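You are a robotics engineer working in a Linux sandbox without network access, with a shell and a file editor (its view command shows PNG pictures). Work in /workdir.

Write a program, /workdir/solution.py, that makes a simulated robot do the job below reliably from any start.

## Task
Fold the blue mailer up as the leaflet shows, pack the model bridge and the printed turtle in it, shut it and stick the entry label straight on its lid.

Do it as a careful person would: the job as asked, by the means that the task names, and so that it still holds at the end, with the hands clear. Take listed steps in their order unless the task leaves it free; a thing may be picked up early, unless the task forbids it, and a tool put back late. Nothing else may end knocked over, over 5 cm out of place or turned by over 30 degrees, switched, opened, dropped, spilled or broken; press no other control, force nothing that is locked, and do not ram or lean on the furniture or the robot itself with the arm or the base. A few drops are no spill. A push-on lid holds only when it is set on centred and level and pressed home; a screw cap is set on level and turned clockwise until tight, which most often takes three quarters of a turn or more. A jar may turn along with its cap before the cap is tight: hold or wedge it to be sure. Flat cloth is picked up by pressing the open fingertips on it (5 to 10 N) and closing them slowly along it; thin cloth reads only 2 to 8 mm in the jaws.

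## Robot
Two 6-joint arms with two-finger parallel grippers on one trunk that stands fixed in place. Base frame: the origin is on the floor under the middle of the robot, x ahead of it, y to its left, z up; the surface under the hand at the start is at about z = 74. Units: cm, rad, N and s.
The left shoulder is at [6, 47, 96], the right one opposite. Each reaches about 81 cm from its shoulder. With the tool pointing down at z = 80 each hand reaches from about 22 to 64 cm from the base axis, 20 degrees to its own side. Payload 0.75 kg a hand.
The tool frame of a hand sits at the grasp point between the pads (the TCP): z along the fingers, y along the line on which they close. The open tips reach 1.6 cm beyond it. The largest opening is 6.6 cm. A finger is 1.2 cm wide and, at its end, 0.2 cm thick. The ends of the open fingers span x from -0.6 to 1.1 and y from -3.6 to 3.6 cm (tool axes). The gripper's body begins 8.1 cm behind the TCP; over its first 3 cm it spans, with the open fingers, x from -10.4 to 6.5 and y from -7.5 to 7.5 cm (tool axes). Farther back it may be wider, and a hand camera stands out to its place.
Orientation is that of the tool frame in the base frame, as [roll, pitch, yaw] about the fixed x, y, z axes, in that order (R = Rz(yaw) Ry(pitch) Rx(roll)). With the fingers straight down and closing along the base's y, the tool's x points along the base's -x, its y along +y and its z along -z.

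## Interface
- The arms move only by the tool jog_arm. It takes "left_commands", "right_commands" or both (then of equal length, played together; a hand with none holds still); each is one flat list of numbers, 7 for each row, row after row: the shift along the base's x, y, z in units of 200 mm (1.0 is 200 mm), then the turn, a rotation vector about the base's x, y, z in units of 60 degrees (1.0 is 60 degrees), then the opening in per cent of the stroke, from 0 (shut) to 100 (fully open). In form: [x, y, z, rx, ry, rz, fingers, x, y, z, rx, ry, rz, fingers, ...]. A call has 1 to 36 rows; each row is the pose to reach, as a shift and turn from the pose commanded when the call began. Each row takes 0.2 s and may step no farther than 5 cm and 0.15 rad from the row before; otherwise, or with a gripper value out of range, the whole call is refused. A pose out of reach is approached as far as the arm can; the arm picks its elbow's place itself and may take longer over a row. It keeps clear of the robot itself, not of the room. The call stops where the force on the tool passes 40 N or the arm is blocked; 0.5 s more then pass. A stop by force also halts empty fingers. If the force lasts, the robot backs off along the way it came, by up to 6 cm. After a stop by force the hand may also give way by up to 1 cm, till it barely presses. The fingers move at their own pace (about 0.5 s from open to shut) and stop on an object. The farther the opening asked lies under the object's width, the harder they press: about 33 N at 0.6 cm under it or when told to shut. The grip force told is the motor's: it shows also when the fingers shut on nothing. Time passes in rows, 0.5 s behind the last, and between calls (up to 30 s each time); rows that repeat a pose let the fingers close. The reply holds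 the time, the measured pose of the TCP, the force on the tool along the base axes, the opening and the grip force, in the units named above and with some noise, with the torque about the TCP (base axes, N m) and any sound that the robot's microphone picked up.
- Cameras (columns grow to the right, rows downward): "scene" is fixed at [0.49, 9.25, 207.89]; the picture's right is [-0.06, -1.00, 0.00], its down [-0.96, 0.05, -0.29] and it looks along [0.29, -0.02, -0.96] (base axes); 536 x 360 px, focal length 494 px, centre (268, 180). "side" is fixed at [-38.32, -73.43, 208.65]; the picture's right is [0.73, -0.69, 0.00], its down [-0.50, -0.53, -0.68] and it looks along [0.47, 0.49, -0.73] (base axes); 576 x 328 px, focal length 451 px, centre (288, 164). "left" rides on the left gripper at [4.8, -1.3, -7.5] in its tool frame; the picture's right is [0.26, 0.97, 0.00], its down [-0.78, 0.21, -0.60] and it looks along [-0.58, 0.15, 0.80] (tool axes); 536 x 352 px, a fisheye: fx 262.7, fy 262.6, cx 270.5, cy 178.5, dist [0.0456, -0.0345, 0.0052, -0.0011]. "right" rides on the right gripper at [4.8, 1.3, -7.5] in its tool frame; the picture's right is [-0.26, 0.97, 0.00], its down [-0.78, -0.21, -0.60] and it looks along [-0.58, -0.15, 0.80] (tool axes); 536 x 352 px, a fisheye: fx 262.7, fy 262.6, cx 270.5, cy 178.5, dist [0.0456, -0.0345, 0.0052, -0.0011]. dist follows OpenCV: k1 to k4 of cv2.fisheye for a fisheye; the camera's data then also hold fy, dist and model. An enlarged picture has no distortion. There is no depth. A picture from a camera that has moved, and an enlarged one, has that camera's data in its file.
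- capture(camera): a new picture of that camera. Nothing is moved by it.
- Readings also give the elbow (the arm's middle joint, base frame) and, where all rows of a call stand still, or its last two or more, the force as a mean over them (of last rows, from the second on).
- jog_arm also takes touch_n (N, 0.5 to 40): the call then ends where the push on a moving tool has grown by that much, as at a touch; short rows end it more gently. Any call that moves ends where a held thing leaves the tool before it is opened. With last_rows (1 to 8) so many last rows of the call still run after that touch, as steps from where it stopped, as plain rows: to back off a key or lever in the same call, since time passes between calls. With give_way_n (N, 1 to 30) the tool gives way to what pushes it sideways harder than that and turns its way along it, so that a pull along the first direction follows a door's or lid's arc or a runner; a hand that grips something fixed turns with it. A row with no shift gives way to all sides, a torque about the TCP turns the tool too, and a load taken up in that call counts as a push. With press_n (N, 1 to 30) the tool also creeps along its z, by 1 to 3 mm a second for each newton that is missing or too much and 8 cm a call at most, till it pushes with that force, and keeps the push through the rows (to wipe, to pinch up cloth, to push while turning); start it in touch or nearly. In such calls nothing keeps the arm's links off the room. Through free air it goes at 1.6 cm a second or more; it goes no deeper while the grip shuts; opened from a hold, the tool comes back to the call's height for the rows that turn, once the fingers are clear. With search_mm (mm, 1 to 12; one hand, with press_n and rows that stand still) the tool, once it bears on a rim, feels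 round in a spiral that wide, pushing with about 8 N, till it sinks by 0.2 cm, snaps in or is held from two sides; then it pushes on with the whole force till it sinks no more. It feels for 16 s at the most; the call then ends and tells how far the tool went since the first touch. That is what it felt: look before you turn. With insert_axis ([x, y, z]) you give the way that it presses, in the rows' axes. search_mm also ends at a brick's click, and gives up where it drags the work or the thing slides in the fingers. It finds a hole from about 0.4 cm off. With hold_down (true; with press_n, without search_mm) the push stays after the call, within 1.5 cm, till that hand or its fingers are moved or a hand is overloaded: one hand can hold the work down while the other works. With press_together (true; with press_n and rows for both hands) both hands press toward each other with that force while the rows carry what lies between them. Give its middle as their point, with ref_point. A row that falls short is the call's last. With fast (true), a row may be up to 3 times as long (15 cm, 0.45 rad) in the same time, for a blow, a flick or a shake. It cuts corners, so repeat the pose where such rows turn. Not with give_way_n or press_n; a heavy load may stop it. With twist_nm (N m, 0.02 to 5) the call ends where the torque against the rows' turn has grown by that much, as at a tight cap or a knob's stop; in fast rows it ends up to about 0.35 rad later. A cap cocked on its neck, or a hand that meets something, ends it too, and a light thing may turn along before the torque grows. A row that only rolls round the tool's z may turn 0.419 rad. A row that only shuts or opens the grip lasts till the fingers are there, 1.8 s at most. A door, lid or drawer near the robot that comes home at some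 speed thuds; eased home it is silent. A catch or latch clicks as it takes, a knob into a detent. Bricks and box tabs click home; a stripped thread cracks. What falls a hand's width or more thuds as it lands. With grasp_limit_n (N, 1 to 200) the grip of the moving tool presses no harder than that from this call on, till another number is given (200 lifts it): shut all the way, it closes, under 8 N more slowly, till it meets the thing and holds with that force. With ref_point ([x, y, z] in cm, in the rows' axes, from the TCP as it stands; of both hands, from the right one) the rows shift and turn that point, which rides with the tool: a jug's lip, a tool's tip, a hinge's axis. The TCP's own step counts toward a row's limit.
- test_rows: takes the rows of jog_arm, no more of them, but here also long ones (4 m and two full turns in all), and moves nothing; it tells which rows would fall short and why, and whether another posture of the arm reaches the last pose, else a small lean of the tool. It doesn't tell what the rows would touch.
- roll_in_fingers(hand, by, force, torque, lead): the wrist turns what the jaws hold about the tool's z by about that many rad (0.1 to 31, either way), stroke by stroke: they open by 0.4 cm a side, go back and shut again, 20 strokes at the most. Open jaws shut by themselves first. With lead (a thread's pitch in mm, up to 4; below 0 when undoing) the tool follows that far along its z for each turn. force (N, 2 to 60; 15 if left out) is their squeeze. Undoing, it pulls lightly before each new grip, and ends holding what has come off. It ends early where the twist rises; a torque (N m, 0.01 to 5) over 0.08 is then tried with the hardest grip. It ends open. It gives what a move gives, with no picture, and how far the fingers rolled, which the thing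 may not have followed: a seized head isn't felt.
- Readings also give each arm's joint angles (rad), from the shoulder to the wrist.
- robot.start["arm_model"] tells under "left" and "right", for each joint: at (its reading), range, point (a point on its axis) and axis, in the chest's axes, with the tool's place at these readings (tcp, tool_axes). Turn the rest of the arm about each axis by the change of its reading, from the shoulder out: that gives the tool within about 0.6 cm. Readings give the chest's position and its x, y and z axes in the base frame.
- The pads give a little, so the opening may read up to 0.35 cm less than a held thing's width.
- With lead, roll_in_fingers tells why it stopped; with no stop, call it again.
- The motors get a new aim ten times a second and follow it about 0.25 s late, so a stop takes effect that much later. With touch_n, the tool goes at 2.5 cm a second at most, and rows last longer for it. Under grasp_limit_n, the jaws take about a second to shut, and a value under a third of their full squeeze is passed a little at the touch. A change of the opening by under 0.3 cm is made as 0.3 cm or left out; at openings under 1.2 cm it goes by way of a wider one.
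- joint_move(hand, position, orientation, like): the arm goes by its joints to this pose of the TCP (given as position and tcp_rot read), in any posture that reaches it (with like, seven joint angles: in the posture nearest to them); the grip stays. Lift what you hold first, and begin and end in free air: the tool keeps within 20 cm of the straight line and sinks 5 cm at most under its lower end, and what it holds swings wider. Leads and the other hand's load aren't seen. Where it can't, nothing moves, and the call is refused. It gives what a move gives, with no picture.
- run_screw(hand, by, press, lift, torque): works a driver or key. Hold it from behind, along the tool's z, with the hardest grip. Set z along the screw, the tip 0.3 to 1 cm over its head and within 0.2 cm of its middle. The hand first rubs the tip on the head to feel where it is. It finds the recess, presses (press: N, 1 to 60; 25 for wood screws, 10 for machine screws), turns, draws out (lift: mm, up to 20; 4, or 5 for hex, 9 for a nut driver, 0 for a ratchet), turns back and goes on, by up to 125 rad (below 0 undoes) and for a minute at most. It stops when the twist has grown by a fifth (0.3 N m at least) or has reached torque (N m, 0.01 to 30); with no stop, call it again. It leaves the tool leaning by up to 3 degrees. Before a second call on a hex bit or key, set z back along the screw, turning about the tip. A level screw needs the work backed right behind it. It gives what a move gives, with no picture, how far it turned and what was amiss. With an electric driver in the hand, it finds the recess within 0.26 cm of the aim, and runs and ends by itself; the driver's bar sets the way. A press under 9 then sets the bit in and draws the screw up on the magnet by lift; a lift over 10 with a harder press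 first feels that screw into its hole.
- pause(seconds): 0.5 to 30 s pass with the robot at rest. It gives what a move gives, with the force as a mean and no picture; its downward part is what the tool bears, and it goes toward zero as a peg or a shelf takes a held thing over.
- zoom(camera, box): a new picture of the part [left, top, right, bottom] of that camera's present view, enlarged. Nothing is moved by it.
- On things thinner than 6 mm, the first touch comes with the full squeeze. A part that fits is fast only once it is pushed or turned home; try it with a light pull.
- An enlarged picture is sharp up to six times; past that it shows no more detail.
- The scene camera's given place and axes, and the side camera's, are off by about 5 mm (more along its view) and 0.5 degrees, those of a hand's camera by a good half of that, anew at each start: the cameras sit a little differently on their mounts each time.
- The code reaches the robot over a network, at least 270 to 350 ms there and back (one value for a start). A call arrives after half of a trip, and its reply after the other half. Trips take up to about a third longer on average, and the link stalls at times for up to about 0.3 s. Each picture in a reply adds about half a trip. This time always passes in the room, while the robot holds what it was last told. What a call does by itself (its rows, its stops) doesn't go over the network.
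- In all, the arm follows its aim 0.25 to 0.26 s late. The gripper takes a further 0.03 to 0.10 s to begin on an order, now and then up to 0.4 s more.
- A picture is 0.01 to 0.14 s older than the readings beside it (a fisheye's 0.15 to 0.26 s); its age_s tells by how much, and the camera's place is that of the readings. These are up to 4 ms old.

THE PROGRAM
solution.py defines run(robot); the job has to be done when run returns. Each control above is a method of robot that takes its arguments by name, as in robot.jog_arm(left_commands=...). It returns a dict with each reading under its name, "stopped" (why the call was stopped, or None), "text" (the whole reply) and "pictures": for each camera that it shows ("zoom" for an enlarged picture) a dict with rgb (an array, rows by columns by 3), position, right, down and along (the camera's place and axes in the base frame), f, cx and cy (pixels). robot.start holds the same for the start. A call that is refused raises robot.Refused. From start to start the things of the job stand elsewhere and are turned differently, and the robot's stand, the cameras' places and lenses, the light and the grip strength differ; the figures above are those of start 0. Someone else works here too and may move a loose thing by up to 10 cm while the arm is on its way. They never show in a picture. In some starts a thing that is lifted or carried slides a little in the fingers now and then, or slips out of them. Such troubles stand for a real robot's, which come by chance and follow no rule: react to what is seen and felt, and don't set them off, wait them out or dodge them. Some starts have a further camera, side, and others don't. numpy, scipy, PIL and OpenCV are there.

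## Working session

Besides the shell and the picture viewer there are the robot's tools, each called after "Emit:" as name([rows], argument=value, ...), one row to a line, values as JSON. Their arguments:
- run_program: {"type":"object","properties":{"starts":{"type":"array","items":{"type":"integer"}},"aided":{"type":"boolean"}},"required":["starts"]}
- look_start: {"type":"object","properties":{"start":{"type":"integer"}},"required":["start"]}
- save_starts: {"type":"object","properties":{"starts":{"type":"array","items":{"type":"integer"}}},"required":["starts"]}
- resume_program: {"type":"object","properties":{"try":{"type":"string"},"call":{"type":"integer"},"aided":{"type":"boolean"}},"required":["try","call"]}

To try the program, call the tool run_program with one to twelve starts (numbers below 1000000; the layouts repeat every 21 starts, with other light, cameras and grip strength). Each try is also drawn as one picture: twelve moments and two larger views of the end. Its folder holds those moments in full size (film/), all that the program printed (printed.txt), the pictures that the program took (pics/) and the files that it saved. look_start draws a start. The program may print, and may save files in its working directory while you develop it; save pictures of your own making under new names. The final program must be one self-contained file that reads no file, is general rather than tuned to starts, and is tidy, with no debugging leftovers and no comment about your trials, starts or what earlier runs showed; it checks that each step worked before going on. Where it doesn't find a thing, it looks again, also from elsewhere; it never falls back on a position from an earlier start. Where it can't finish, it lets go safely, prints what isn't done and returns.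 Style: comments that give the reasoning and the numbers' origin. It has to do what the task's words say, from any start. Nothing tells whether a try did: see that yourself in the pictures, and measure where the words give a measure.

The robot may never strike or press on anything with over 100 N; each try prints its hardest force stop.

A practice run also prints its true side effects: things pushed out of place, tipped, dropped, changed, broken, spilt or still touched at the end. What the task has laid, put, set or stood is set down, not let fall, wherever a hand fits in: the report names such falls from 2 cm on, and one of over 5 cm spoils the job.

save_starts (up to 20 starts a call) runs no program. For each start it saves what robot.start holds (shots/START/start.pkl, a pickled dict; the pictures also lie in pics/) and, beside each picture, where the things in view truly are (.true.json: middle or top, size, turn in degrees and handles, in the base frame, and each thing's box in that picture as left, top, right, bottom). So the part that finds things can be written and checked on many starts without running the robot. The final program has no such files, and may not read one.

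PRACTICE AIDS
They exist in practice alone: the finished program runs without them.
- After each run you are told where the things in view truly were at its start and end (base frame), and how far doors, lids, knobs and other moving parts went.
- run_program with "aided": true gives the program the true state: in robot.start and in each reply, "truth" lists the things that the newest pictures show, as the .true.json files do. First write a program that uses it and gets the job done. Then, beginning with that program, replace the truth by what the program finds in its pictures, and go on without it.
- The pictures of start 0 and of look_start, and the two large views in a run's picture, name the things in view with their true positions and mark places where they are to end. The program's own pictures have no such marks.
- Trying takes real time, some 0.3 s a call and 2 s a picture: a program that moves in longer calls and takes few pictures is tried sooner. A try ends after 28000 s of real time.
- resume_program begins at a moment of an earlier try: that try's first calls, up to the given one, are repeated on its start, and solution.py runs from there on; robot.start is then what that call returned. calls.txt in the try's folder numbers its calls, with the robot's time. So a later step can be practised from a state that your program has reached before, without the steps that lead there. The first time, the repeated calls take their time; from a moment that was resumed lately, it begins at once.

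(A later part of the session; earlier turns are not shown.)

```bash
cd /workdir && cat src/00_head.py src/10_motion.py src/15_room.py
```

```text
import collections
import functools
import itertools
import re

import cv2
import numpy as np
from scipy import ndimage
from scipy.optimize import approx_fprime, least_squares
from scipy.spatial import ConvexHull
from scipy.spatial.transform import Rotation

HANDS = ("left", "right")
SIDE = {"left": -1, "right": 1}          # which end of the mailer a hand works at
OTHER = {"left": "right", "right": "left"}
TABLE_Z = 74.0
U, V, UP = np.eye(3)


class Trouble(Exception):
    """A step cannot be done, or did not work."""


class OutOfReach(Trouble):
    """An arm cannot take a pose."""


# ---------------------------------------------------------------- geometry

def unit(v):
    v = np.asarray(v, float)
    return v / np.linalg.norm(v, axis=-1, keepdims=True)


def sind(a):
    return np.sin(np.radians(a))


def cosd(a):
    return np.cos(np.radians(a))


def wrap(a, period=360.0):
    return (a + period / 2) % period - period / 2


def rx(a):
    c, s = cosd(a), sind(a)
    return np.array([[1, 0, 0], [0, c, -s], [0, s, c]])


def ry(a):
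    c, s = cosd(a), sind(a)
    return np.array([[c, 0, s], [0, 1, 0], [-s, 0, c]])


def rz(a):
    c, s = cosd(a), sind(a)
    return np.array([[c, -s, 0], [s, c, 0], [0, 0, 1]])


def from_rotvec(v):
    return cv2.Rodrigues(np.asarray(v, float))[0]


def to_rotvec(R):
    return Rotation.from_matrix(R).as_rotvec()


class Frame:
    """A rigid placement: local points -> outer points."""

    def __init__(self, p=(0, 0, 0), R=None):
        self.p = np.array(p, float)
        self.R = np.eye(3) if R is None else R

    def __call__(self, points):
        return np.asarray(points, float) @ self.R.T + self.p

    def __matmul__(self, other):
        return Frame(self(other.p), self.R @ other.R)

    def inv(self):
        return Frame(-self.R.T @ self.p, self.R.T)

    @property
    def yaw(self):
        return np.degrees(np.arctan2(self.R[1, 0], self.R[0, 0]))



def blend(a, b, share):
    return Frame(a.p + share * (b.p - a.p), from_rotvec(share * to_rotvec(b.R @ a.R.T)) @ a.R)


def apart(a, b, size=10):
    """How far two frames put a thing of this size from itself."""
    return np.linalg.norm(a.p - b.p) + size * np.linalg.norm(to_rotvec(b.R @ a.R.T))

# ---------------------------------------------------------------- the arms

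OPEN = 6.6
TIP = np.array([0.25, 0.0, 1.6])          # middle of the fingers' ends, tool frame
POINT_DOWN = np.diag([-1.0, 1.0, -1.0])


def axes(camera, tilt=0.0, bank=0.0):
    """Tool axes for fingers that point down, with the hand camera toward azimuth `camera`.

    `tilt` leans the hand toward its camera, `bank` across that, toward azimuth `camera` - 90.
    """
    return rz(camera) @ rx(bank) @ ry(tilt) @ rz(180) @ POINT_DOWN


def camera_frame(picture):
    right, down, along = (picture[axis] for axis in ("right", "down", "along"))
    return Frame(picture["position"], Rotation.from_matrix(np.column_stack([right, down, along])).as_matrix())


class Pose:
    """Where a hand is to be: the middle of its fingertips, its axes and its opening.

    With `finger`, `point` is the end of the finger that lies toward that direction.
    `force` is what the fingertips are to exert there.
    """

    def __init__(self, point, R, gap=0.0, finger=(0, 0, 0), force=(0, 0, 0)):
        self.p = np.asarray(point, float) - np.sign(R[:, 1] @ finger) * gap / 2 * R[:, 1]
        self.R = R
        self.gap = gap
        self.force = np.asarray(force, float)

    def mirrored(self):
        flip = np.array([-1, 1, 1])
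        return Pose(self.p * flip, flip[:, None] * self.R * [1, -1, 1], self.gap, force=self.force * flip)

    def placed(self, frame):
        return Pose(frame(self.p), frame.R @ self.R, self.gap, force=frame.R @ self.force)

    def pushing(self, force):
        return Pose(self.p, self.R, self.gap, force=force)

    def shifted(self, by):
        return Pose(self.p + by, self.R, self.gap)

    def raised(self, by):
        return self.shifted(by * UP)

    def backed(self, by):
        return self.shifted(-by * self.R[:, 2])

    def opened(self, gap):
        return Pose(self.p, self.R, gap)

    @property
    def tool(self):
        return Frame(self.p - self.R @ TIP, self.R)


class Arm:
    """Kinematics of one arm, with what makes it differ from its readings and commands."""

    JOINTS = [0, 1, 3, 4, 5, 6]                       # the third of the seven readings is a dummy
    TOOL = np.array([[0, 0, 1.0], [0, 1, 0], [-1, 0, 0]])   # tool axes in the last link's

    def __init__(self, hand, start):
        model = start["arm_model"][hand]
        points = np.array(model["point"]) + start["chest position"]
        self.hand = hand
        self.shoulder = points[1]
        self.upper = np.linalg.norm(points[3] - points[1])
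        self.fore = np.linalg.norm(points[5] - points[3])
        self.reach = np.linalg.norm(np.array(model["tcp"]) + start["chest position"] - points[5])
        self.crook = np.arccos((points[3] - points[1])[2] / self.upper) - model["at"][1]
        turn = np.sign(model["axis"][0][2])           # the left arm's three rolls count the other way
        self.sense = np.array([turn, 1, 1, turn, 1, turn])
        self.range = np.array(model["range"])[self.JOINTS]
        self.offsets = np.zeros(6)                    # true minus read joint angles
        self.mount = np.zeros(6)                      # the hand camera's shift (cm) and turn (rad)
        self.read(start)
        self.camera = self.tool_read.inv() @ camera_frame(start["pictures"][hand])
        self.gap = self.read_gap
        self.laden = False
        self.goal = self.q.copy()                     # read angles that the last move aimed at
        self.push = np.zeros(3)                       # and the force that it was to exert
        self.drag = np.zeros(6)                       # side of the friction band of each joint
        # The hands start pointing straight down and hang below their command.
        self.command = Frame([*self.tool_read.p[:2], self.tool_read.p[2] + 0.65], POINT_DOWN)

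    def read(self, reply):
        self.tool_read = Frame(reply[self.hand + "_position"],
                               Rotation.from_euler("xyz", reply[self.hand + "_tcp_rot"]).as_matrix())
        self.q = np.array(reply[self.hand + "_joint angles"])[self.JOINTS]
        self.read_gap = reply[self.hand + "_finger_gap"]
        self.force = np.array(reply[self.hand + "_wrist_force"])

    def links(self, q):
        """Elbow, wrist and tool axes at the joint angles q."""
        a = np.degrees(q * self.sense)
        waist = rz(a[0])
        elbow = self.shoulder + waist @ ry(a[1] + np.degrees(self.crook)) @ (self.upper * UP)
        fore = waist @ ry(a[1] + a[2] - 90)
        return elbow, elbow + self.fore * fore[:, 0], fore @ rx(a[3]) @ ry(a[4]) @ rx(a[5]) @ self.TOOL

    def forward(self, q):
        _, wrist, R = self.links(q)
        return Frame(wrist + self.reach * R[:, 2], R)

    def inverse(self, tool):
        """Joint angles for one tool frame or a stack of them, with the elbow up and the wrist bent down.

        Also gives how much of its length the arm has to spare.
        """
        d = tool.p - self.reach * tool.R[..., 2] - self.shoulder
        far = np.linalg.norm(d, axis=-1)
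        lift = np.arccos(np.clip((self.upper ** 2 + far ** 2 - self.fore ** 2) / (2 * self.upper * far), -1, 1))
        bend = np.arccos(np.clip((far ** 2 - self.upper ** 2 - self.fore ** 2) / (2 * self.upper * self.fore), -1, 1))
        waist, lean = np.arctan2(d[..., 1], d[..., 0]), np.arccos(d[..., 2] / far) - lift
        fore = Rotation.from_euler("ZY", np.stack([waist, lean + bend - np.pi / 2], -1))
        W = fore.inv().as_matrix() @ tool.R @ self.TOOL.T
        q = [waist, lean - self.crook, bend + self.crook, np.arctan2(W[..., 1, 0], -W[..., 2, 0]),
             np.arccos(np.clip(W[..., 0, 0], -1, 1)), np.arctan2(W[..., 0, 1], W[..., 0, 2])]
        return np.stack(q, -1) * self.sense, self.upper + self.fore - far

    def ease(self, tool):
        """Read joint angles for true tool frames, and their margin from the arm's limits (cm, or tenths of a rad)."""
        q, spare = self.inverse(tool)
        q = q - self.offsets
        stops = np.minimum(q - self.range[:, 0], self.range[:, 1] - q).min()
        # A straight wrist is singular: its two rolls would spin.
        return q, min(spare.min() - 0.7, 10 * (stops - 0.06), 10 * (q[..., 4].min() - 0.1))

    def angles_for(self, pose):
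        q, margin = self.ease(pose.tool)
        if margin < 0:
            raise OutOfReach(f"the {self.hand} arm cannot take its hand to {np.round(pose.p)}")
        return q

    def pose_at(self, q, gap):
        tool = self.forward(q + self.offsets)
        return Pose(tool(TIP), tool.R, gap)

    @property
    def pose(self):
        """Where the hand truly is."""
        return self.pose_at(self.q, self.read_gap)

    @property
    def target(self):
        """Where the hand was last sent."""
        return self.pose_at(self.goal, self.gap)

    def load(self, q):
        """Gravity's moments (N m) on the joints, from rough link masses (kg)."""
        elbow, wrist, R = self.links(q)
        out = rz(np.degrees(q[0] * self.sense[0]))[:, 0]
        e, w, t = (elbow - self.shoulder) @ out, (wrist - elbow) @ out, R[:, 2] @ out
        at_elbow = 0.0981 * (1.64 * w + 10.0 * t)
        return np.array([0, at_elbow + 0.0981 * 2.79 * e, at_elbow, 0, 0, 0])

    def sag(self, q):
        """How far the joints rest beyond their command (fitted: rad per N m)."""
        return self.load(q) * [0, 0.002, 0.0011, 0, 0, 0]

    def band(self, q):
        """How far friction makes each joint trail its command (fitted; it grows with load)."""
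        return ([2, 2.5, 4, 3.4, 3.8, 3] + np.abs(self.load(q)) * [0, 1.2, 0.8, 0, 0, 0]) / 1000

    def give(self, q, force):
        """How far each joint's command has to lead for the fingertips to exert a force.

        The waist is by far the softest joint, so a plain push beyond a surface would
        come out askew. Measured: 3 mm/N across the arm, 0.5 along it and 0.85 downward.
        """
        if not force.any():
            return np.zeros(6)
        here = self.forward(q)(TIP)
        levers = np.array([self.forward(q + d)(TIP) - here for d in 1e-4 * np.eye(6)]) / 1e-2
        return levers @ force * [0.0125, 0.0029, 0.0033, 0.016, 0.003, 0]

    def between(self, q0, pose, step, swing, least=1):
        """Joint angles, one set a row, that take the fingertips straight to a pose.

        With `swing` the wrist joints go evenly to their new angles, which keeps a large
        turn off the straight wrist and the roll's end stops; else the tool turns evenly.
        """
        first = self.pose_at(q0, pose.gap)
        q1 = self.angles_for(pose)
        turn = to_rotvec(pose.R @ first.R.T)
        spin = np.abs(q1 - q0).max() / 0.12 if swing else np.abs(q1 - q0).max() / 0.3
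        count = int(np.ceil(max(1, least, np.linalg.norm(pose.p - first.p) / step, np.linalg.norm(turn) / 0.09, spin)))
        path = []
        for t in np.arange(1, count + 1) / count:
            point = first.p + t * (pose.p - first.p)
            if swing:
                q = q0 + t * (q1 - q0)
                q[:3] = least_squares(lambda a: self.pose_at(np.r_[a, q[3:]], 0).p - point, q[:3], method="lm").x
            else:
                q = self.angles_for(Pose(point, from_rotvec(t * turn) @ first.R))
            if np.abs(q - (path[-1] if path else q0)).max() > 0.8:
                raise OutOfReach(f"the {self.hand} wrist would flip on the way to {np.round(pose.p)}")
            path.append(q)
        return path

    def plan(self, poses, step, swing):
        """Commands, one a row, that make up for sag and friction on the way through poses."""
        rows = []
        q0, drag, last, before, gap = self.goal, self.drag, self.command, self.push, self.gap
        for pose in poses:
            ramp = int(np.ceil(np.linalg.norm(pose.force - before) / 5))
            if pose.force.any():
                path = self.between(q0, pose, step, swing, ramp)
                ramp = len(path)
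            else:                                     # stop pushing before leaving, or the work is dragged
                path = [q0] * ramp + self.between(q0, pose, step, swing)
            for i, q in enumerate(path, 1):
                push = pose.force if i >= ramp else before + (pose.force - before) * i / ramp
                # A joint that moves by 2 mrad has to be pulled from the far edge of its band.
                drag = np.clip(drag + (q - q0) / 0.001, -1, 1)
                command = self.forward(q - self.sag(q) + drag * self.band(q) + self.give(q, push))
                turn = to_rotvec(command.R @ last.R.T)
                parts = int(max(np.linalg.norm(turn) / 0.145, np.linalg.norm(command.p - last.p) / 4.8)) + 1
                for t in np.arange(1, parts + 1) / parts:
                    rows.append((blend(last, command, t), gap + (pose.gap - gap) * i / len(path), q, drag, push))
                q0, last = q, command
            before, gap = pose.force, pose.gap
        return rows


class Rig:
    """The robot, moved by true poses of its fingertips."""

    def __init__(self, robot):
        self.robot = robot
        self.arms = {hand: Arm(hand, robot.start) for hand in HANDS}
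        self.scene_mount = np.zeros(6)                # the scene camera's shift (cm) and turn (rad)
        self.clicks = 0

    def __getitem__(self, hand):
        return self.arms[hand]

    def take(self, reply):
        for arm in self.arms.values():
            arm.read(reply)
        self.clicks += sum("heard" in line and "click" in line for line in reply["text"].split("\n"))

    def move(self, paths, step=1.0, swing=False, rest=0, free=False, **options):
        """Take each named hand through its poses; `step` is cm a row.

        `free` says that the hands end in free air, where any miss is an error in the
        command that we keep track of, and is learnt from. Returns whether the move ran through.
        """
        plans = {hand: self[hand].plan([poses] if isinstance(poses, Pose) else poses, step, swing)
                 for hand, poses in paths.items()}
        count = max(map(len, plans.values())) + rest
        holding = {hand: arm.target.pushing(0.9 * arm.push) for hand, arm in self.arms.items()
                   if hand not in plans and arm.push.any()}
        if not self.play({hand: rows + rows[-1:] * (count - len(rows)) for hand, rows in plans.items()}, options):
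            if holding:                               # a stop also ends the other hand's push
                self.move(holding)
            return False
        if free:
            for hand in plans:
                arm = self[hand]
                arm.command.p += 0.5 * np.clip(arm.pose.p - arm.target.p, -1.5, 1.5)
        return True

    def play(self, plans, options):
        """Send rows to the robot, 36 at a time."""
        while any(plans.values()):
            orders = {}
            for hand, rows in plans.items():
                start = self[hand].command
                orders[hand + "_commands"] = [float(n) for command, gap, *_ in rows[:36] for n in (
                    *(command.p - start.p) / 20, *to_rotvec(command.R @ start.R.T) / np.radians(60),
                    np.clip(100 * gap / OPEN, 0, 100))]
            reply = self.robot.jog_arm(**orders, **options)
            for hand, rows in plans.items():
                arm = self[hand]
                arm.command, arm.gap, arm.goal, arm.drag, arm.push = rows[:36][-1]
            self.take(reply)
            if not reply["stopped"] and "out of reach" not in reply["text"]:
                plans = {hand: rows[36:] for hand, rows in plans.items()}
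                continue
            for hand in HANDS if reply["stopped"] else plans:     # a stop resets both commands
                arm = self[hand]
                arm.command, arm.goal, arm.push = arm.forward(arm.q - arm.sag(arm.q)), arm.q.copy(), np.zeros(3)
            # Card that slides from between the jaws is taken for a lost load; then the fold goes on.
            row = re.search(r"stopped in row (\d+).*left the tool", reply["text"])
            if not row or any(arm.laden for arm in self.arms.values()):
                return False
            for hand, rows in plans.items():
                command, *rest = rows[min(int(row[1]), len(rows)) - 1]
                plans[hand] = [(blend(self[hand].command, command, t), *rest) for t in (0.35, 0.7, 1)] + rows[int(row[1]):]
        return True

# ---------------------------------------------------------------- keeping clear

def block(x, y, z):
    return np.array(list(itertools.product(x, y, z)), float)


class Shape:
    """Convex parts, given by their corners."""

    def __init__(self, parts):
        self.parts = parts
        hulls = [ConvexHull(part) for part in parts]
        planes = [np.unique(hull.equations.round(4), axis=0) for hull in hulls]
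        self.firsts = np.cumsum([0] + [len(p) for p in planes[:-1]])
        self.planes = np.vstack(planes)
        edges = [hull.points[list(pair)] for hull in hulls
                 for pair in {pair for face in hull.simplices for pair in itertools.combinations(sorted(face), 2)}]
        self.points = np.vstack([np.linspace(a, b, int(np.linalg.norm(a - b) / 1.2) + 2) for a, b in edges])

    def distance(self, points):
        """From the nearest of a set of points, or of each of several sets."""
        heights = points @ self.planes[:, :3].T + self.planes[:, 3]
        return np.maximum.reduceat(heights, self.firsts, axis=-1).min(axis=(-2, -1), initial=99.0)

    def gap(self, other, frame):
        """The distance to another shape, which `frame` places."""
        theirs = frame(other.points)
        near = np.all((self.points > theirs.min(0) - 3) & (self.points < theirs.max(0) + 3), axis=1)
        return min(self.distance(theirs), other.distance(frame.inv()(self.points[near])))


@functools.lru_cache(maxsize=None)
def hand_shape(hand, gap, laden=False):
    """A hand in its tool frame, from the robot's data sheet and from pictures of it."""
    y = 1.3 * SIDE[hand]
    parts = [block((-3.3, 2.8), (-7.5, 7.5), (-10.3, -7.7)),          # the fingers' rail
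             block((3, 6.5), (y - 2, y + 2), (-10.5, -6.8)),          # the hand camera
             block((-11.6, -3), (-2.3, 2.3), (-13.8, -9.2)),          # the bracket opposite
             block((-3.5, 3.5), (-3.5, 3.5), (-23, -10))]             # the wrist
    if laden:                                                         # room for either toy
        parts, gap = parts + [block((-4.3, 4.8), (-2.1, 2.1), (0, 2.1))], 4
    finger = np.r_[block((-0.35, 0.85), (0, 0.2), [1.6]), block((-3.05, 3.05), (0, 2.9), (-4.5, -7.5))]
    return Shape(parts + [(finger + (0, gap / 2, 0)) * (1, side, 1) for side in (1, -1)])


# The slab on which the arms stand, and the 0.4 cm round it that the robot refuses to enter.
PLATFORM = block((0, 18.6), (-70, 70), (77, 80.9))


def clearance(arm, q, gap, room):
    """How far a hand and its forearm are from a shape in the base frame."""
    elbow, wrist, _ = arm.links(q + arm.offsets)
    return min(room.gap(hand_shape(arm.hand, round(gap), arm.laden), arm.forward(q + arm.offsets)),
               room.distance(np.linspace(elbow, wrist, 8)) - 3.5)


class Traffic:
    """Finds free ways for the hands among the things in the room."""

    def __init__(self, rig, shapes):
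        self.rig, self.shapes = rig, shapes

    def between_hands(self, places):
        tools = [self.rig[h].forward(places[h][0] + self.rig[h].offsets) for h in HANDS]
        left, right = (hand_shape(h, round(places[h][1]), self.rig[h].laden) for h in HANDS)
        return left.gap(right, tools[0].inv() @ tools[1])

    def is_free(self, places, ways):
        """Whether the hands can take these ways together: with 1.5 cm to spare, or what their ends have."""
        tracks = {}
        for hand, poses in ways.items():
            tracks[hand] = track = [places[hand]]
            for pose in poses:
                path = self.rig[hand].between(track[-1][0], pose, 2.5, True)
                track += zip(path, np.linspace(track[-1][1], pose.gap, len(path) + 1)[1:])

        def gaps(row):
            now = {**places, **{hand: track[min(row, len(track) - 1)] for hand, track in tracks.items()}}
            return np.array([self.between_hands(now)] + [clearance(self.rig[hand], *now[hand], shape)
                                                         for hand in tracks for shape in self.shapes])

        rows = max(map(len, tracks.values()))
        needed = np.minimum(1.5, np.minimum(gaps(0), gaps(rows)) - 0.35)
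        return gaps(rows)[0] > 0.3 and all(np.all(gaps(row) > needed) for row in range(1, rows - 1))

    def way(self, places, hand, goal):
        """Poses that take one hand to its goal while the other stands: straight, over the top or round outside."""
        here = self.rig[hand].pose_at(*places[hand])
        ways = [[goal]]
        for out, height in itertools.product((0, 8, 16), (3, 9, 14, 20, 26)):
            a, b = (p.raised(max(0, TABLE_Z + height - p.p[2])) for p in (here, goal))
            aside = [p.shifted((-0.3 * out, -SIDE[hand] * out, 0)) for p in (a, b) if out]
            ways += [[a, *aside, b, goal], [here.backed(5), *aside, b, goal]]
        for way in ways:
            try:
                if self.is_free(places, {hand: way}):
                    return way
            except OutOfReach:
                continue
        raise Trouble(f"the {hand} hand finds no free way to {np.round(goal.p)}")

    def legs(self, goals, busy):
        """Moves, one after the other, that take the hands to their goals; a hand that is not busy may make way."""
        start = {hand: (self.rig[hand].goal, self.rig[hand].gap) for hand in HANDS}
        orders = list(itertools.permutations(goals.items()))
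        orders += [((OTHER[order[0][0]], parked(OTHER[order[0][0]])), *order) for order in orders if not busy]
        for order in orders:
            places, legs = dict(start), []
            try:
                for hand, goal in order:
                    legs.append({hand: self.way(places, hand, goal)})
                    places[hand] = (self.rig[hand].angles_for(goal), goal.gap)
            except Trouble as trouble:
                reason = trouble
                continue
            together = {hand: way for leg in legs for hand, way in leg.items()}
            return [together] if len(legs) == 2 and self.is_free(start, together) else legs
        raise reason


def parked(hand):
    """High up at the hand's own side, where it hides little of the table."""
    return Pose((27, -SIDE[hand] * 50, TABLE_Z + 22), axes(180 + 30 * SIDE[hand]))



def standing_by(hand):
    return Pose((33, -SIDE[hand] * 32, TABLE_Z + 16), axes(-110 * SIDE[hand], 10), 4)
```

```bash
cd /workdir && cat src/20_mailer.py src/25_things.py src/30_vision.py
```

```text
# ---------------------------------------------------------------- the mailer
# Mailer frame: u to the right, v toward the lid, z up, origin under the middle of the
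# floor. All sizes were measured on enlarged pictures of the flat blank.

CARD = 0.28                               # thickness; the creases lie at half of it
HALF_U, HALF_V, WALL = 8.83, 4.65, 5.7    # floor's half sizes, height of the walls
EAR_U, EAR_END = 8.49, 12.7
TOP_U, INNER_U, INNER_END = 14.53, 15.2, 20.7
LID_V, TUCK_V, TUCK_END = 10.35, 19.3, 24.45
WING_U, WING_END = 7.73, 12.5
FLOOR = block((-HALF_U, HALF_U), (-HALF_V, HALF_V), [0])


def both_halves(half):
    return half + [(-u, v) for u, v in half[::-1]]


def list_panels():
    """Name: parent, direction from the crease to the free end, crease's place, outline."""
    panels = {
        "floor": (None, 0, 0, both_halves([(HALF_U, -HALF_V), (HALF_U, HALF_V)])),
        "front wall": ("floor", -90, HALF_V, both_halves([(EAR_U, -LID_V), (EAR_U, -HALF_V)])),
        "back wall": ("floor", 90, HALF_V, both_halves([(EAR_U, HALF_V), (EAR_U, LID_V)])),
        "lid": ("back wall", 90, LID_V, both_halves([(WING_U, LID_V), (WING_U, TUCK_V)])),
        "tuck flap": ("lid", 90, TUCK_V, both_halves([(7.25, TUCK_V), (7.25, 22.45), (6.98, 23.45),
                                                     (6.25, 24.18), (5.25, TUCK_END)]))}
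    ear = [(EAR_U, 5.0), (EAR_END, 5.0), (EAR_END, 8.55), (10.3, 10.05), (EAR_U, 10.1)]
    for hand, s in SIDE.items():
        for name, parent, crease, outline in (
                ("front ear", "front wall", EAR_U, [(u, -v) for u, v in ear[::-1]]),
                ("back ear", "back wall", EAR_U, ear),
                ("outer wall", "floor", HALF_U, [(HALF_U, -4.75), (TOP_U, -4.75), (TOP_U, 4.75), (HALF_U, 4.75)]),
                ("wall top", hand + " outer wall", TOP_U,
                 [(TOP_U, -4.35), (INNER_U, -4.35), (INNER_U, 4.35), (TOP_U, 4.35)]),
                ("inner wall", hand + " wall top", INNER_U,
                 [(INNER_U, -4.33), (INNER_END, -4.05), (INNER_END, 4.05), (INNER_U, 4.33)]),
                ("lid wing", "lid", WING_U, [(WING_U, 10.6), (8.6, 10.8), (10, 11.6), (11.4, 12.9),
                                             (WING_END, 14.4), (WING_END, 17.0), (WING_U, 18.65)])):
            panels[f"{hand} {name}"] = (parent, 90 - 90 * s, crease, [(s * u, v) for u, v in outline[::s]])
    return panels


def cut_faces(name):
    """Those narrow faces of a panel that are no creases, as rows of indices into its corners."""
    outline = np.array(PANELS[name][3])
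    count = len(outline)
    creases = [np.isclose(outline @ (cosd(direction), sind(direction)), crease)
               for other, (parent, direction, crease, _) in PANELS.items() if parent and name in (other, parent)]
    return np.array([(i, j, j + count, i + count) for i, j in zip(range(count), np.roll(range(count), -1))
                     if not any(on[i] and on[j] for on in creases)], int).reshape(-1, 4)


PANELS = list_panels()
CUT_FACES = {name: cut_faces(name) for name in PANELS}


class Mailer:
    """Where the mailer lies and how far each crease is folded (degrees)."""

    def __init__(self, frame, folds=None):
        self.frame = frame
        self.folds = {**dict.fromkeys(PANELS, 0.0), **(folds or {})}

    def folded(self, folds):
        return Mailer(self.frame, {**self.folds, **folds})

    def panel(self, name):
        """Takes points of the flat blank to where this panel has them, in the mailer frame."""
        parent, direction, crease, _ = PANELS[name]
        if parent is None:
            return Frame()
        R = rz(direction) @ ry(-self.folds[name]) @ rz(-direction)
        pivot = rz(direction) @ (crease, 0, CARD / 2)
        return self.panel(parent) @ Frame(pivot - R @ pivot, R)

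    def corners(self, name, z=CARD / 2):
        """A panel's outline in the base frame."""
        return (self.frame @ self.panel(name))([(u, v, z) for u, v in PANELS[name][3]])

    def slabs(self):
        """Each panel's corners in the base frame: those of its outer face, then those of its inner face."""
        return {name: (self.frame @ self.panel(name))([(u, v, z) for z in (0, CARD) for u, v in PANELS[name][3]])
                for name in PANELS}

    @property
    def showing(self):
        """The panels that are not shut in."""
        return [name for name in PANELS
                if not ("ear" in name and self.folds[name.split()[0] + " wall top"] > 80)
                and not (PANELS[name][0] == "lid" and self.folds["lid"] > 80 and self.folds[name] > 80)]

    def shape(self):
        return Shape(list(self.slabs.values()))



# ---------------------------------------------------------------- the toys and the label

def rectangle(x, y):
    return np.array([(-x, -y), (x, -y), (x, y), (-x, y)])


def oval(x, y, half_x, half_y):
    return np.array([(x + half_x * cosd(a), y + half_y * sind(a)) for a in range(0, 360, 30)])


# A toy's main colour and by how much that leads, the height at which its outline is widest,
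# that outline, its width, its bulk, and its place in the box (mailer frame).
Toy = collections.namedtuple("Toy", "name colour purity level outlines width bulk place")
BRIDGE = Toy("bridge", 0, 0.24, 0.9, [rectangle(4.0, 1.3)], 2.6, block((-4, 0, 4), (-1.3, 1.3), (0, 1.8)),
             Frame((-2.7, 0.1, CARD), rz(180)))
TURTLE = Toy("turtle", 1, 0.08, 0.6,
             [oval(0, 0, 2.2, 1.85), oval(2.6, 0, 0.75, 0.5)]
             + [oval(x, y, 0.5, 0.45) for x in (-1.35, 1.35) for y in (-1.7, 1.7)],
             4.2, block((-2.2, 3.3), (-2.1, 2.1), (0, 1.7)), Frame((3.9, 0.1, CARD), rz(-90)))
TOYS = (TURTLE, BRIDGE)

LABEL_HALF = (3.0, 3.5)
LABEL_Z = TABLE_Z + 7.5                   # on top of its feeder
FEEDER = block((-6, 6), (-1.1, 10.7), (-7.5, 0))      # in the label's frame


# ---------------------------------------------------------------- seeing

def nudged(frame, by):
    """A frame shifted (cm) and turned (rad) in its own axes."""
    return frame @ Frame(by[:3], from_rotvec(by[3:]))


def on_table(x, y, yaw):
    return Frame((x, y, TABLE_Z), rz(yaw))


def fill(image, outline, value):
    cv2.fillConvexPoly(image, np.round(16 * np.clip(outline, -2e4, 2e4)).astype(np.int32), value, shift=4)


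def sample(image, pixels):
    return ndimage.map_coordinates(image, pixels.T[::-1], order=1, mode="nearest")


class Camera:
    """The camera that took a picture, without distortion: enlarged pictures have none."""

    def __init__(self, rig, name, picture):
        self.rig, self.name = rig, name
        self.size = np.array(picture["rgb"].shape[1::-1])
        self.lens = np.array([[picture["f"], 0, picture["cx"] - 0.5], [0, picture["f"], picture["cy"] - 0.5], [0, 0, 1]])
        self.given = camera_frame(picture)
        if name in HANDS:
            self.q = rig[name].inverse(self.given @ rig[name].camera.inv())[0]
        self.place()

    def place(self):
        """Work out where the camera truly was, from the present calibration."""
        if self.name in HANDS:
            arm = self.rig[self.name]
            self.eye = nudged(arm.forward(self.q + arm.offsets) @ arm.camera, arm.mount)
        else:
            self.eye = nudged(self.given, self.rig.scene_mount)

    def pixels(self, points):
        seen = (np.asarray(points, float) - self.eye.p) @ self.eye.R
        return seen[..., :2] / np.maximum(seen[..., 2:], 0.5) * self.lens[0, 0] + self.lens[:2, 2]

    def points(self, pixels, z):
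        """What these pixels show if it lies at the height z."""
        rays = np.c_[(pixels - self.lens[:2, 2]) / self.lens[0, 0], np.ones(len(pixels))] @ self.eye.R.T
        return self.eye.p + rays * (z - self.eye.p[2]) / np.minimum(rays[:, 2:], -1e-3)

    def grain(self, point):
        """The size of a pixel there."""
        return np.linalg.norm(point - self.eye.p) / self.lens[0, 0]


class View(Camera):
    """A picture, and what its colours tell."""

    def __init__(self, rig, name, picture):
        super().__init__(rig, name, picture)
        self.rgb = cv2.GaussianBlur(picture["rgb"].astype(np.float32), (0, 0), 0.7)
        self.shares = self.rgb / (self.rgb.sum(2, keepdims=True) + 30)
        red, green, blue = np.moveaxis(self.shares, 2, 0)
        # In any light the card reads over 0.2, the table about -0.18 and the black robot about 0.
        self.blue = blue - red
        self.wood = (self.blue < -0.09) & (np.abs(red - green - 0.1) < 0.055)
        self.light = self.rgb.mean(2) / (np.median(self.rgb[self.wood].mean(1)) if self.wood.any() else 130)
        # 1 on the card's faces, -1 on its brown cut edges and beside it, 0 where it may be hidden.
        self.card = (np.clip((self.blue - 0.12) / 0.06, 0, 1)
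                     - np.clip((0.05 - self.blue) / 0.05, 0, 1) * np.clip((self.light - 0.45) / 0.15, 0, 1))
        self.card[self.shows(BRIDGE) | self.shows(TURTLE)] = 0
        for arm in rig.arms.values():
            for part in hand_shape(arm.hand, round(arm.read_gap)).parts[-2 * (arm.hand == name):]:
                corners = arm.pose.tool(part)
                if self.eye.inv()(corners)[:, 2].max() > 1:
                    fill(self.card, cv2.convexHull(np.float32(self.pixels(corners))), 0)

    def shows(self, toy):
        """The pixels that have a toy's colour."""
        return self.shares[..., toy.colour] - np.delete(self.shares, toy.colour, 2).max(2) > toy.purity

    def render(self, mailer):
        """1 where the card's faces would show: what lies flat is painted first, then the rest from far to near."""
        def order(name):
            return mailer.slabs[name][:, 2].max() > TABLE_Z + 1, -self.grain(mailer.slabs[name].mean(0))

        image = np.zeros(self.card.shape, np.uint8)
        for name in sorted(mailer.showing, key=order):
            corners = np.float32(self.pixels(mailer.slabs[name]))
            fill(image, cv2.convexHull(corners), 1)
            for face in corners[CUT_FACES[name]]:
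                if cv2.contourArea(face, oriented=True) < 0:
                    fill(image, face, 0)
        return image

    def card_edges(self):
        """Where card borders on the table, to a fraction of a pixel, and the directions to the table."""
        mask = (self.blue > 0.05).astype(np.uint8)
        rows, columns = np.nonzero(mask > cv2.erode(mask, cv2.getStructuringElement(cv2.MORPH_CROSS, (3, 3))))
        slope = np.column_stack([g[rows, columns] for g in np.gradient(self.blue)[::-1]]) + 1e-9
        out = -unit(slope)
        pixels = np.c_[columns, rows] + out * ((self.blue[rows, columns] - 0.05) / np.linalg.norm(slope, axis=1))[:, None]
        sure = (sample(self.blue, pixels - 2.5 * out) > 0.15) & (sample(self.blue, pixels + 2.5 * out) < -0.08)
        return pixels[sure], out[sure]


class Chart:
    """A level grid, for looking at the table straight from above."""

    def __init__(self, low, high, scale):
        self.low, self.scale = np.array(low, float), scale
        self.size = tuple(np.round((np.array(high) - low) * scale).astype(int))

    def cells(self, points):
        return (np.asarray(points)[..., :2] - self.low) * self.scale

    def points(self, cells):
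        return np.asarray(cells) / self.scale + self.low

    def drawn(self, outlines, margin=0.0):
        """A mask of the hulls of some sets of points, and of a margin round them."""
        image = np.zeros(self.size[::-1], np.uint8)
        for outline in outlines:
            fill(image, cv2.convexHull(np.float32(self.cells(outline))), 1)
        return cv2.dilate(image, cv2.getStructuringElement(cv2.MORPH_ELLIPSE, (2 * round(margin * self.scale) + 1,) * 2))

    def seen(self, view, image, z):
        """One of a view's images, as if all that it shows lay at the height z."""
        rays = np.column_stack([U / self.scale, V / self.scale, np.r_[self.low, z] - view.eye.p])
        return cv2.warpPerspective(image, view.lens @ view.eye.R.T @ rays, self.size,
                                   flags=cv2.INTER_LINEAR | cv2.WARP_INVERSE_MAP)


BENCH = Chart((0, -75), (100, 75), 3)                 # all that the arms reach


def best_match(chart, image, outlines, margin, yaws=range(-180, 180, 3)):
    """Where a shape lies best in an image that is 1 inside it and -1 round it, and how well (up to 1)."""
    reach = np.ceil(max(np.linalg.norm(outline, axis=1).max() for outline in outlines) + margin)
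    patch, best = Chart((-reach, -reach), (reach, reach), chart.scale), []
    image = np.pad(np.float32(image), patch.size[0] // 2)
    for yaw in yaws:
        turned = [np.asarray(outline) @ rz(yaw)[:2, :2].T for outline in outlines]
        pattern = 2 * np.float32(patch.drawn(turned)) - patch.drawn(turned, margin)
        _, match, _, cell = cv2.minMaxLoc(cv2.matchTemplate(image, pattern, cv2.TM_CCORR))
        best.append((match / np.abs(pattern).sum(), *chart.points(cell), yaw))
    match, *place = max(best)
    return on_table(*place), match


def largest_patch(mask):
    patches, count = ndimage.label(mask)
    return patches == 1 + np.argmax(np.bincount(patches.ravel(), minlength=2)[1:])


def find_table(view):
    """The outline of as much of the table as the view shows."""
    wood = BENCH.seen(view, np.float32(view.wood), TABLE_Z) > 0.5
    cells = np.argwhere(largest_patch(ndimage.binary_opening(wood, iterations=2)))[:, ::-1]
    return BENCH.points(cells[ConvexHull(cells).vertices]) if len(cells) > 9000 else None


def find_mailer(view, mailer, turns):
    """Search the whole table for the mailer's outline, turned by one of `turns` from where it was."""
    outlines = [(view.points(view.pixels(slab), TABLE_Z) - mailer.frame.p)[:, :2] for slab in mailer.slabs.values()]
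    place, match = best_match(BENCH, BENCH.seen(view, view.card, TABLE_Z), outlines, 1.4, turns)
    return Mailer(place @ Frame(R=mailer.frame.R), mailer.folds) if match > 0.55 else None


def find_leaflet(view, table):
    """The corners of the leaflet's stand: it is 42 cm wide and 27 high, and leans back by 14."""
    paper = np.float32(view.light > 0.6) - 2 * view.wood - (view.card > 0)
    foot = [(0, -21), (9, -21), (9, 21), (0, 21)]
    place, match = best_match(BENCH, BENCH.seen(view, paper, TABLE_Z) * BENCH.drawn([table]), [foot], 3, range(-45, 46))
    corners = np.r_[block((-0.3, 14), (-21.5, 21.5), [0]), block([13.7], (-21.5, 21.5), [27.5])]
    return place(corners) if match > 0.3 else None


def find_label(view):
    """The white label on the dark feeder, with its y axis pointing into that: roughly, then finely."""
    chart = BENCH
    for _ in range(2):
        white = np.float32((view.light > 0.8) & ~view.wood & (view.card <= 0))
        white = cv2.morphologyEx(chart.seen(view, white, LABEL_Z), cv2.MORPH_CLOSE, np.ones((chart.scale,) * 2))
        dark = chart.seen(view, np.float32(view.light < 0.65), LABEL_Z) * (1 - white)
        image = white - dark - 0.5 * chart.seen(view, np.float32(view.wood), LABEL_Z)
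        place, match = best_match(chart, image, [rectangle(*LABEL_HALF)], 1.4, np.arange(0, 180, 9 / chart.scale))
        ahead, behind = (sample(dark, chart.cells(place(block((-4, 0, 4), (5 * s, 7 * s), [0])))).mean() for s in (1, -1))
        chart = Chart(place.p[:2] - 9, place.p[:2] + 9, 13)
    return place @ Frame((LABEL_Z - TABLE_Z) * UP, rz(180 * (behind > ahead))) if match > 0.65 else None


def toy_patch(view, toy):
    """The middle of the largest patch of a toy's colour, and its area (cm2)."""
    cells = np.argwhere(largest_patch(BENCH.seen(view, np.float32(view.shows(toy)), TABLE_Z + toy.level) > 0.5))
    return BENCH.points(cells.sum(0)[::-1] / max(len(cells), 1)), len(cells) / BENCH.scale ** 2


def find_toy(view, toy):
    """A toy by its colour and outline, with its x axis along it."""
    middle = toy_patch(view, toy)[0]
    chart = Chart(middle - 7, middle + 7, 12)
    mask = chart.seen(view, np.float32(view.shows(toy)), TABLE_Z + toy.level)
    place, match = best_match(chart, 2 * mask - 1, toy.outlines, 0.7)
    return place if match > 0.65 else None


def calibrate(rig, views, blank):
    """Fit the joints' offsets and the cameras' mounts so that all views agree on the flat blank's outline.

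    Returns where the blank truly lies, and how far its edges remain off (pixels).
    """
    chart, flat = Chart((-30, -20), (30, 35), 40), Mailer(Frame())
    mask = chart.drawn(flat.slabs.values())
    beyond = (cv2.distanceTransform(1 - mask, cv2.DIST_L2, 0) - cv2.distanceTransform(mask, cv2.DIST_L2, 0)) / chart.scale
    edges = [view.card_edges() for view in views]
    # How large each unknown may be (cm and rad), after the robot's data sheet. The last is the blur's
    # share in the outline (pixels).
    sizes = np.r_[2 * ([0.02, 0.02, 0.02, 0.04, 0.04, 0.04] + [0.3] * 3 + [0.005] * 3),
                  0.5, 0.5, 1.0, [0.009] * 3, 5, 5, 0.1, 0.5]

    def adopt(x):
        x = x * sizes
        for hand, part in zip(HANDS, x[:24].reshape(2, 2, 6)):
            rig[hand].offsets, rig[hand].mount = part
        rig.scene_mount = x[24:30]
        for view in views:
            view.place()
        return blank @ Frame((x[30], x[31], 0), rz(np.degrees(x[32]))), x[33]

    def distances(view, pixels, frame):
        return sample(beyond, chart.cells(frame.inv()(view.points(pixels, TABLE_Z + CARD))))

    def misses(x):
        frame, blur = adopt(x)
        return np.concatenate([distances(view, pixels, frame) / grain - blur for view, pixels, grain in chosen])

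    def cost(x, gate):
        """Stray pixels count little; so does each of the others, for those of a view share their errors."""
        return np.r_[0.3 * np.arctan(misses(x) / (3 * gate)), x]

    x = np.zeros(len(sizes))
    for gate in (5, 2.5, 1.2, 0.5, 0.25):
        frame, chosen = adopt(x)[0], []
        for view, (pixels, out) in zip(views, edges):
            here = distances(view, pixels, frame)
            grain = np.linalg.norm(view.points(pixels + out, TABLE_Z) - view.points(pixels, TABLE_Z), axis=1)
            agrees = distances(view, pixels + out, frame) - here > 0.6 * grain
            keep = np.flatnonzero(agrees & (np.abs(here) < gate) & (grain < 0.5))
            keep = keep[::len(keep) // 300 + 1]
            chosen.append((view, pixels[keep], grain[keep]))
        x = least_squares(cost, x, lambda x, gate: approx_fprime(x, cost, 0.01, gate), max_nfev=12, args=(gate,)).x
    return adopt(x)[0], np.median(np.abs(misses(x)))


def fit_mailer(views, mailer, loose, doubts):
    """Bring the model to the pictures: its place, and the creases that are `loose`.

    `doubts` gives a range of angles for each crease that may be anywhere in it. Differences are
    blurred, less and less, so that edges attract each other from afar and still settle finely.
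    """
    def model(x):
        return Mailer(on_table(*x[:3]), {**mailer.folds, **dict(zip(loose, x[3:]))})

    def differences(x, blur):
        guess, parts = model(x), []
        for view, (known, blue) in zip(views, evidence):
            shrink = min(1, view.grain(mailer.frame.p) / blur)
            coarse = cv2.resize(view.render(guess) * known - blue, None, fx=shrink, fy=shrink, interpolation=cv2.INTER_AREA)
            parts.append(cv2.GaussianBlur(coarse, (0, 0), 1).ravel())
        return np.concatenate(parts)

    def scan():
        for name, (low, high) in doubts.items():
            i = 3 + loose.index(name)
            tries = [np.r_[x[:i], angle, x[i + 1:]] for angle in (x[i], *range(low, high + 1, 5))]
            costs = [np.sum(differences(t, 0.25) ** 2) + 0.01 * abs(t[i] - mailer.folds[name]) for t in tries]
            x[i] = expected[i] = tries[np.argmin(costs)][i]

    evidence = [(np.abs(view.card), np.maximum(view.card, 0)) for view in views]
    expected = np.array([*mailer.frame.p[:2], mailer.frame.yaw, *(mailer.folds[name] for name in loose)])
    levers = np.array([1, 1, 4] + [5 if name == "lid" else 9 for name in loose])      # what shifts an edge by 1 cm
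    trust = np.array([0.1] * 3 + [0.4] * len(loose))
    x = expected.copy()
    for blur in (1.2, 1.0, 0.6, 0.5, 0.3, 0.2, 0.2):
        if blur in (1.2, 0.5):
            scan()
        slopes = np.array([(differences(x + d, blur) - differences(x - d, blur)) / blur for d in np.diag(levers) * blur / 2])
        pull = slopes @ differences(x, blur) + trust ** 2 * (x - expected) / levers
        x -= levers * np.clip(np.linalg.solve(slopes @ slopes.T + np.diag(trust ** 2), pull), -2 * blur, 2 * blur)
    return model(x)


def agreement(view, mailer):
    """How well a view bears the model out, inside its outline and 1.5 cm round it: up to 1."""
    inside = view.render(mailer)
    pattern = 2.0 * inside - cv2.dilate(inside, np.ones((int(3 / view.grain(mailer.frame.p)),) * 2))
    return np.sum(pattern * view.card) / (1 + np.sum(np.abs(pattern * view.card)))
```

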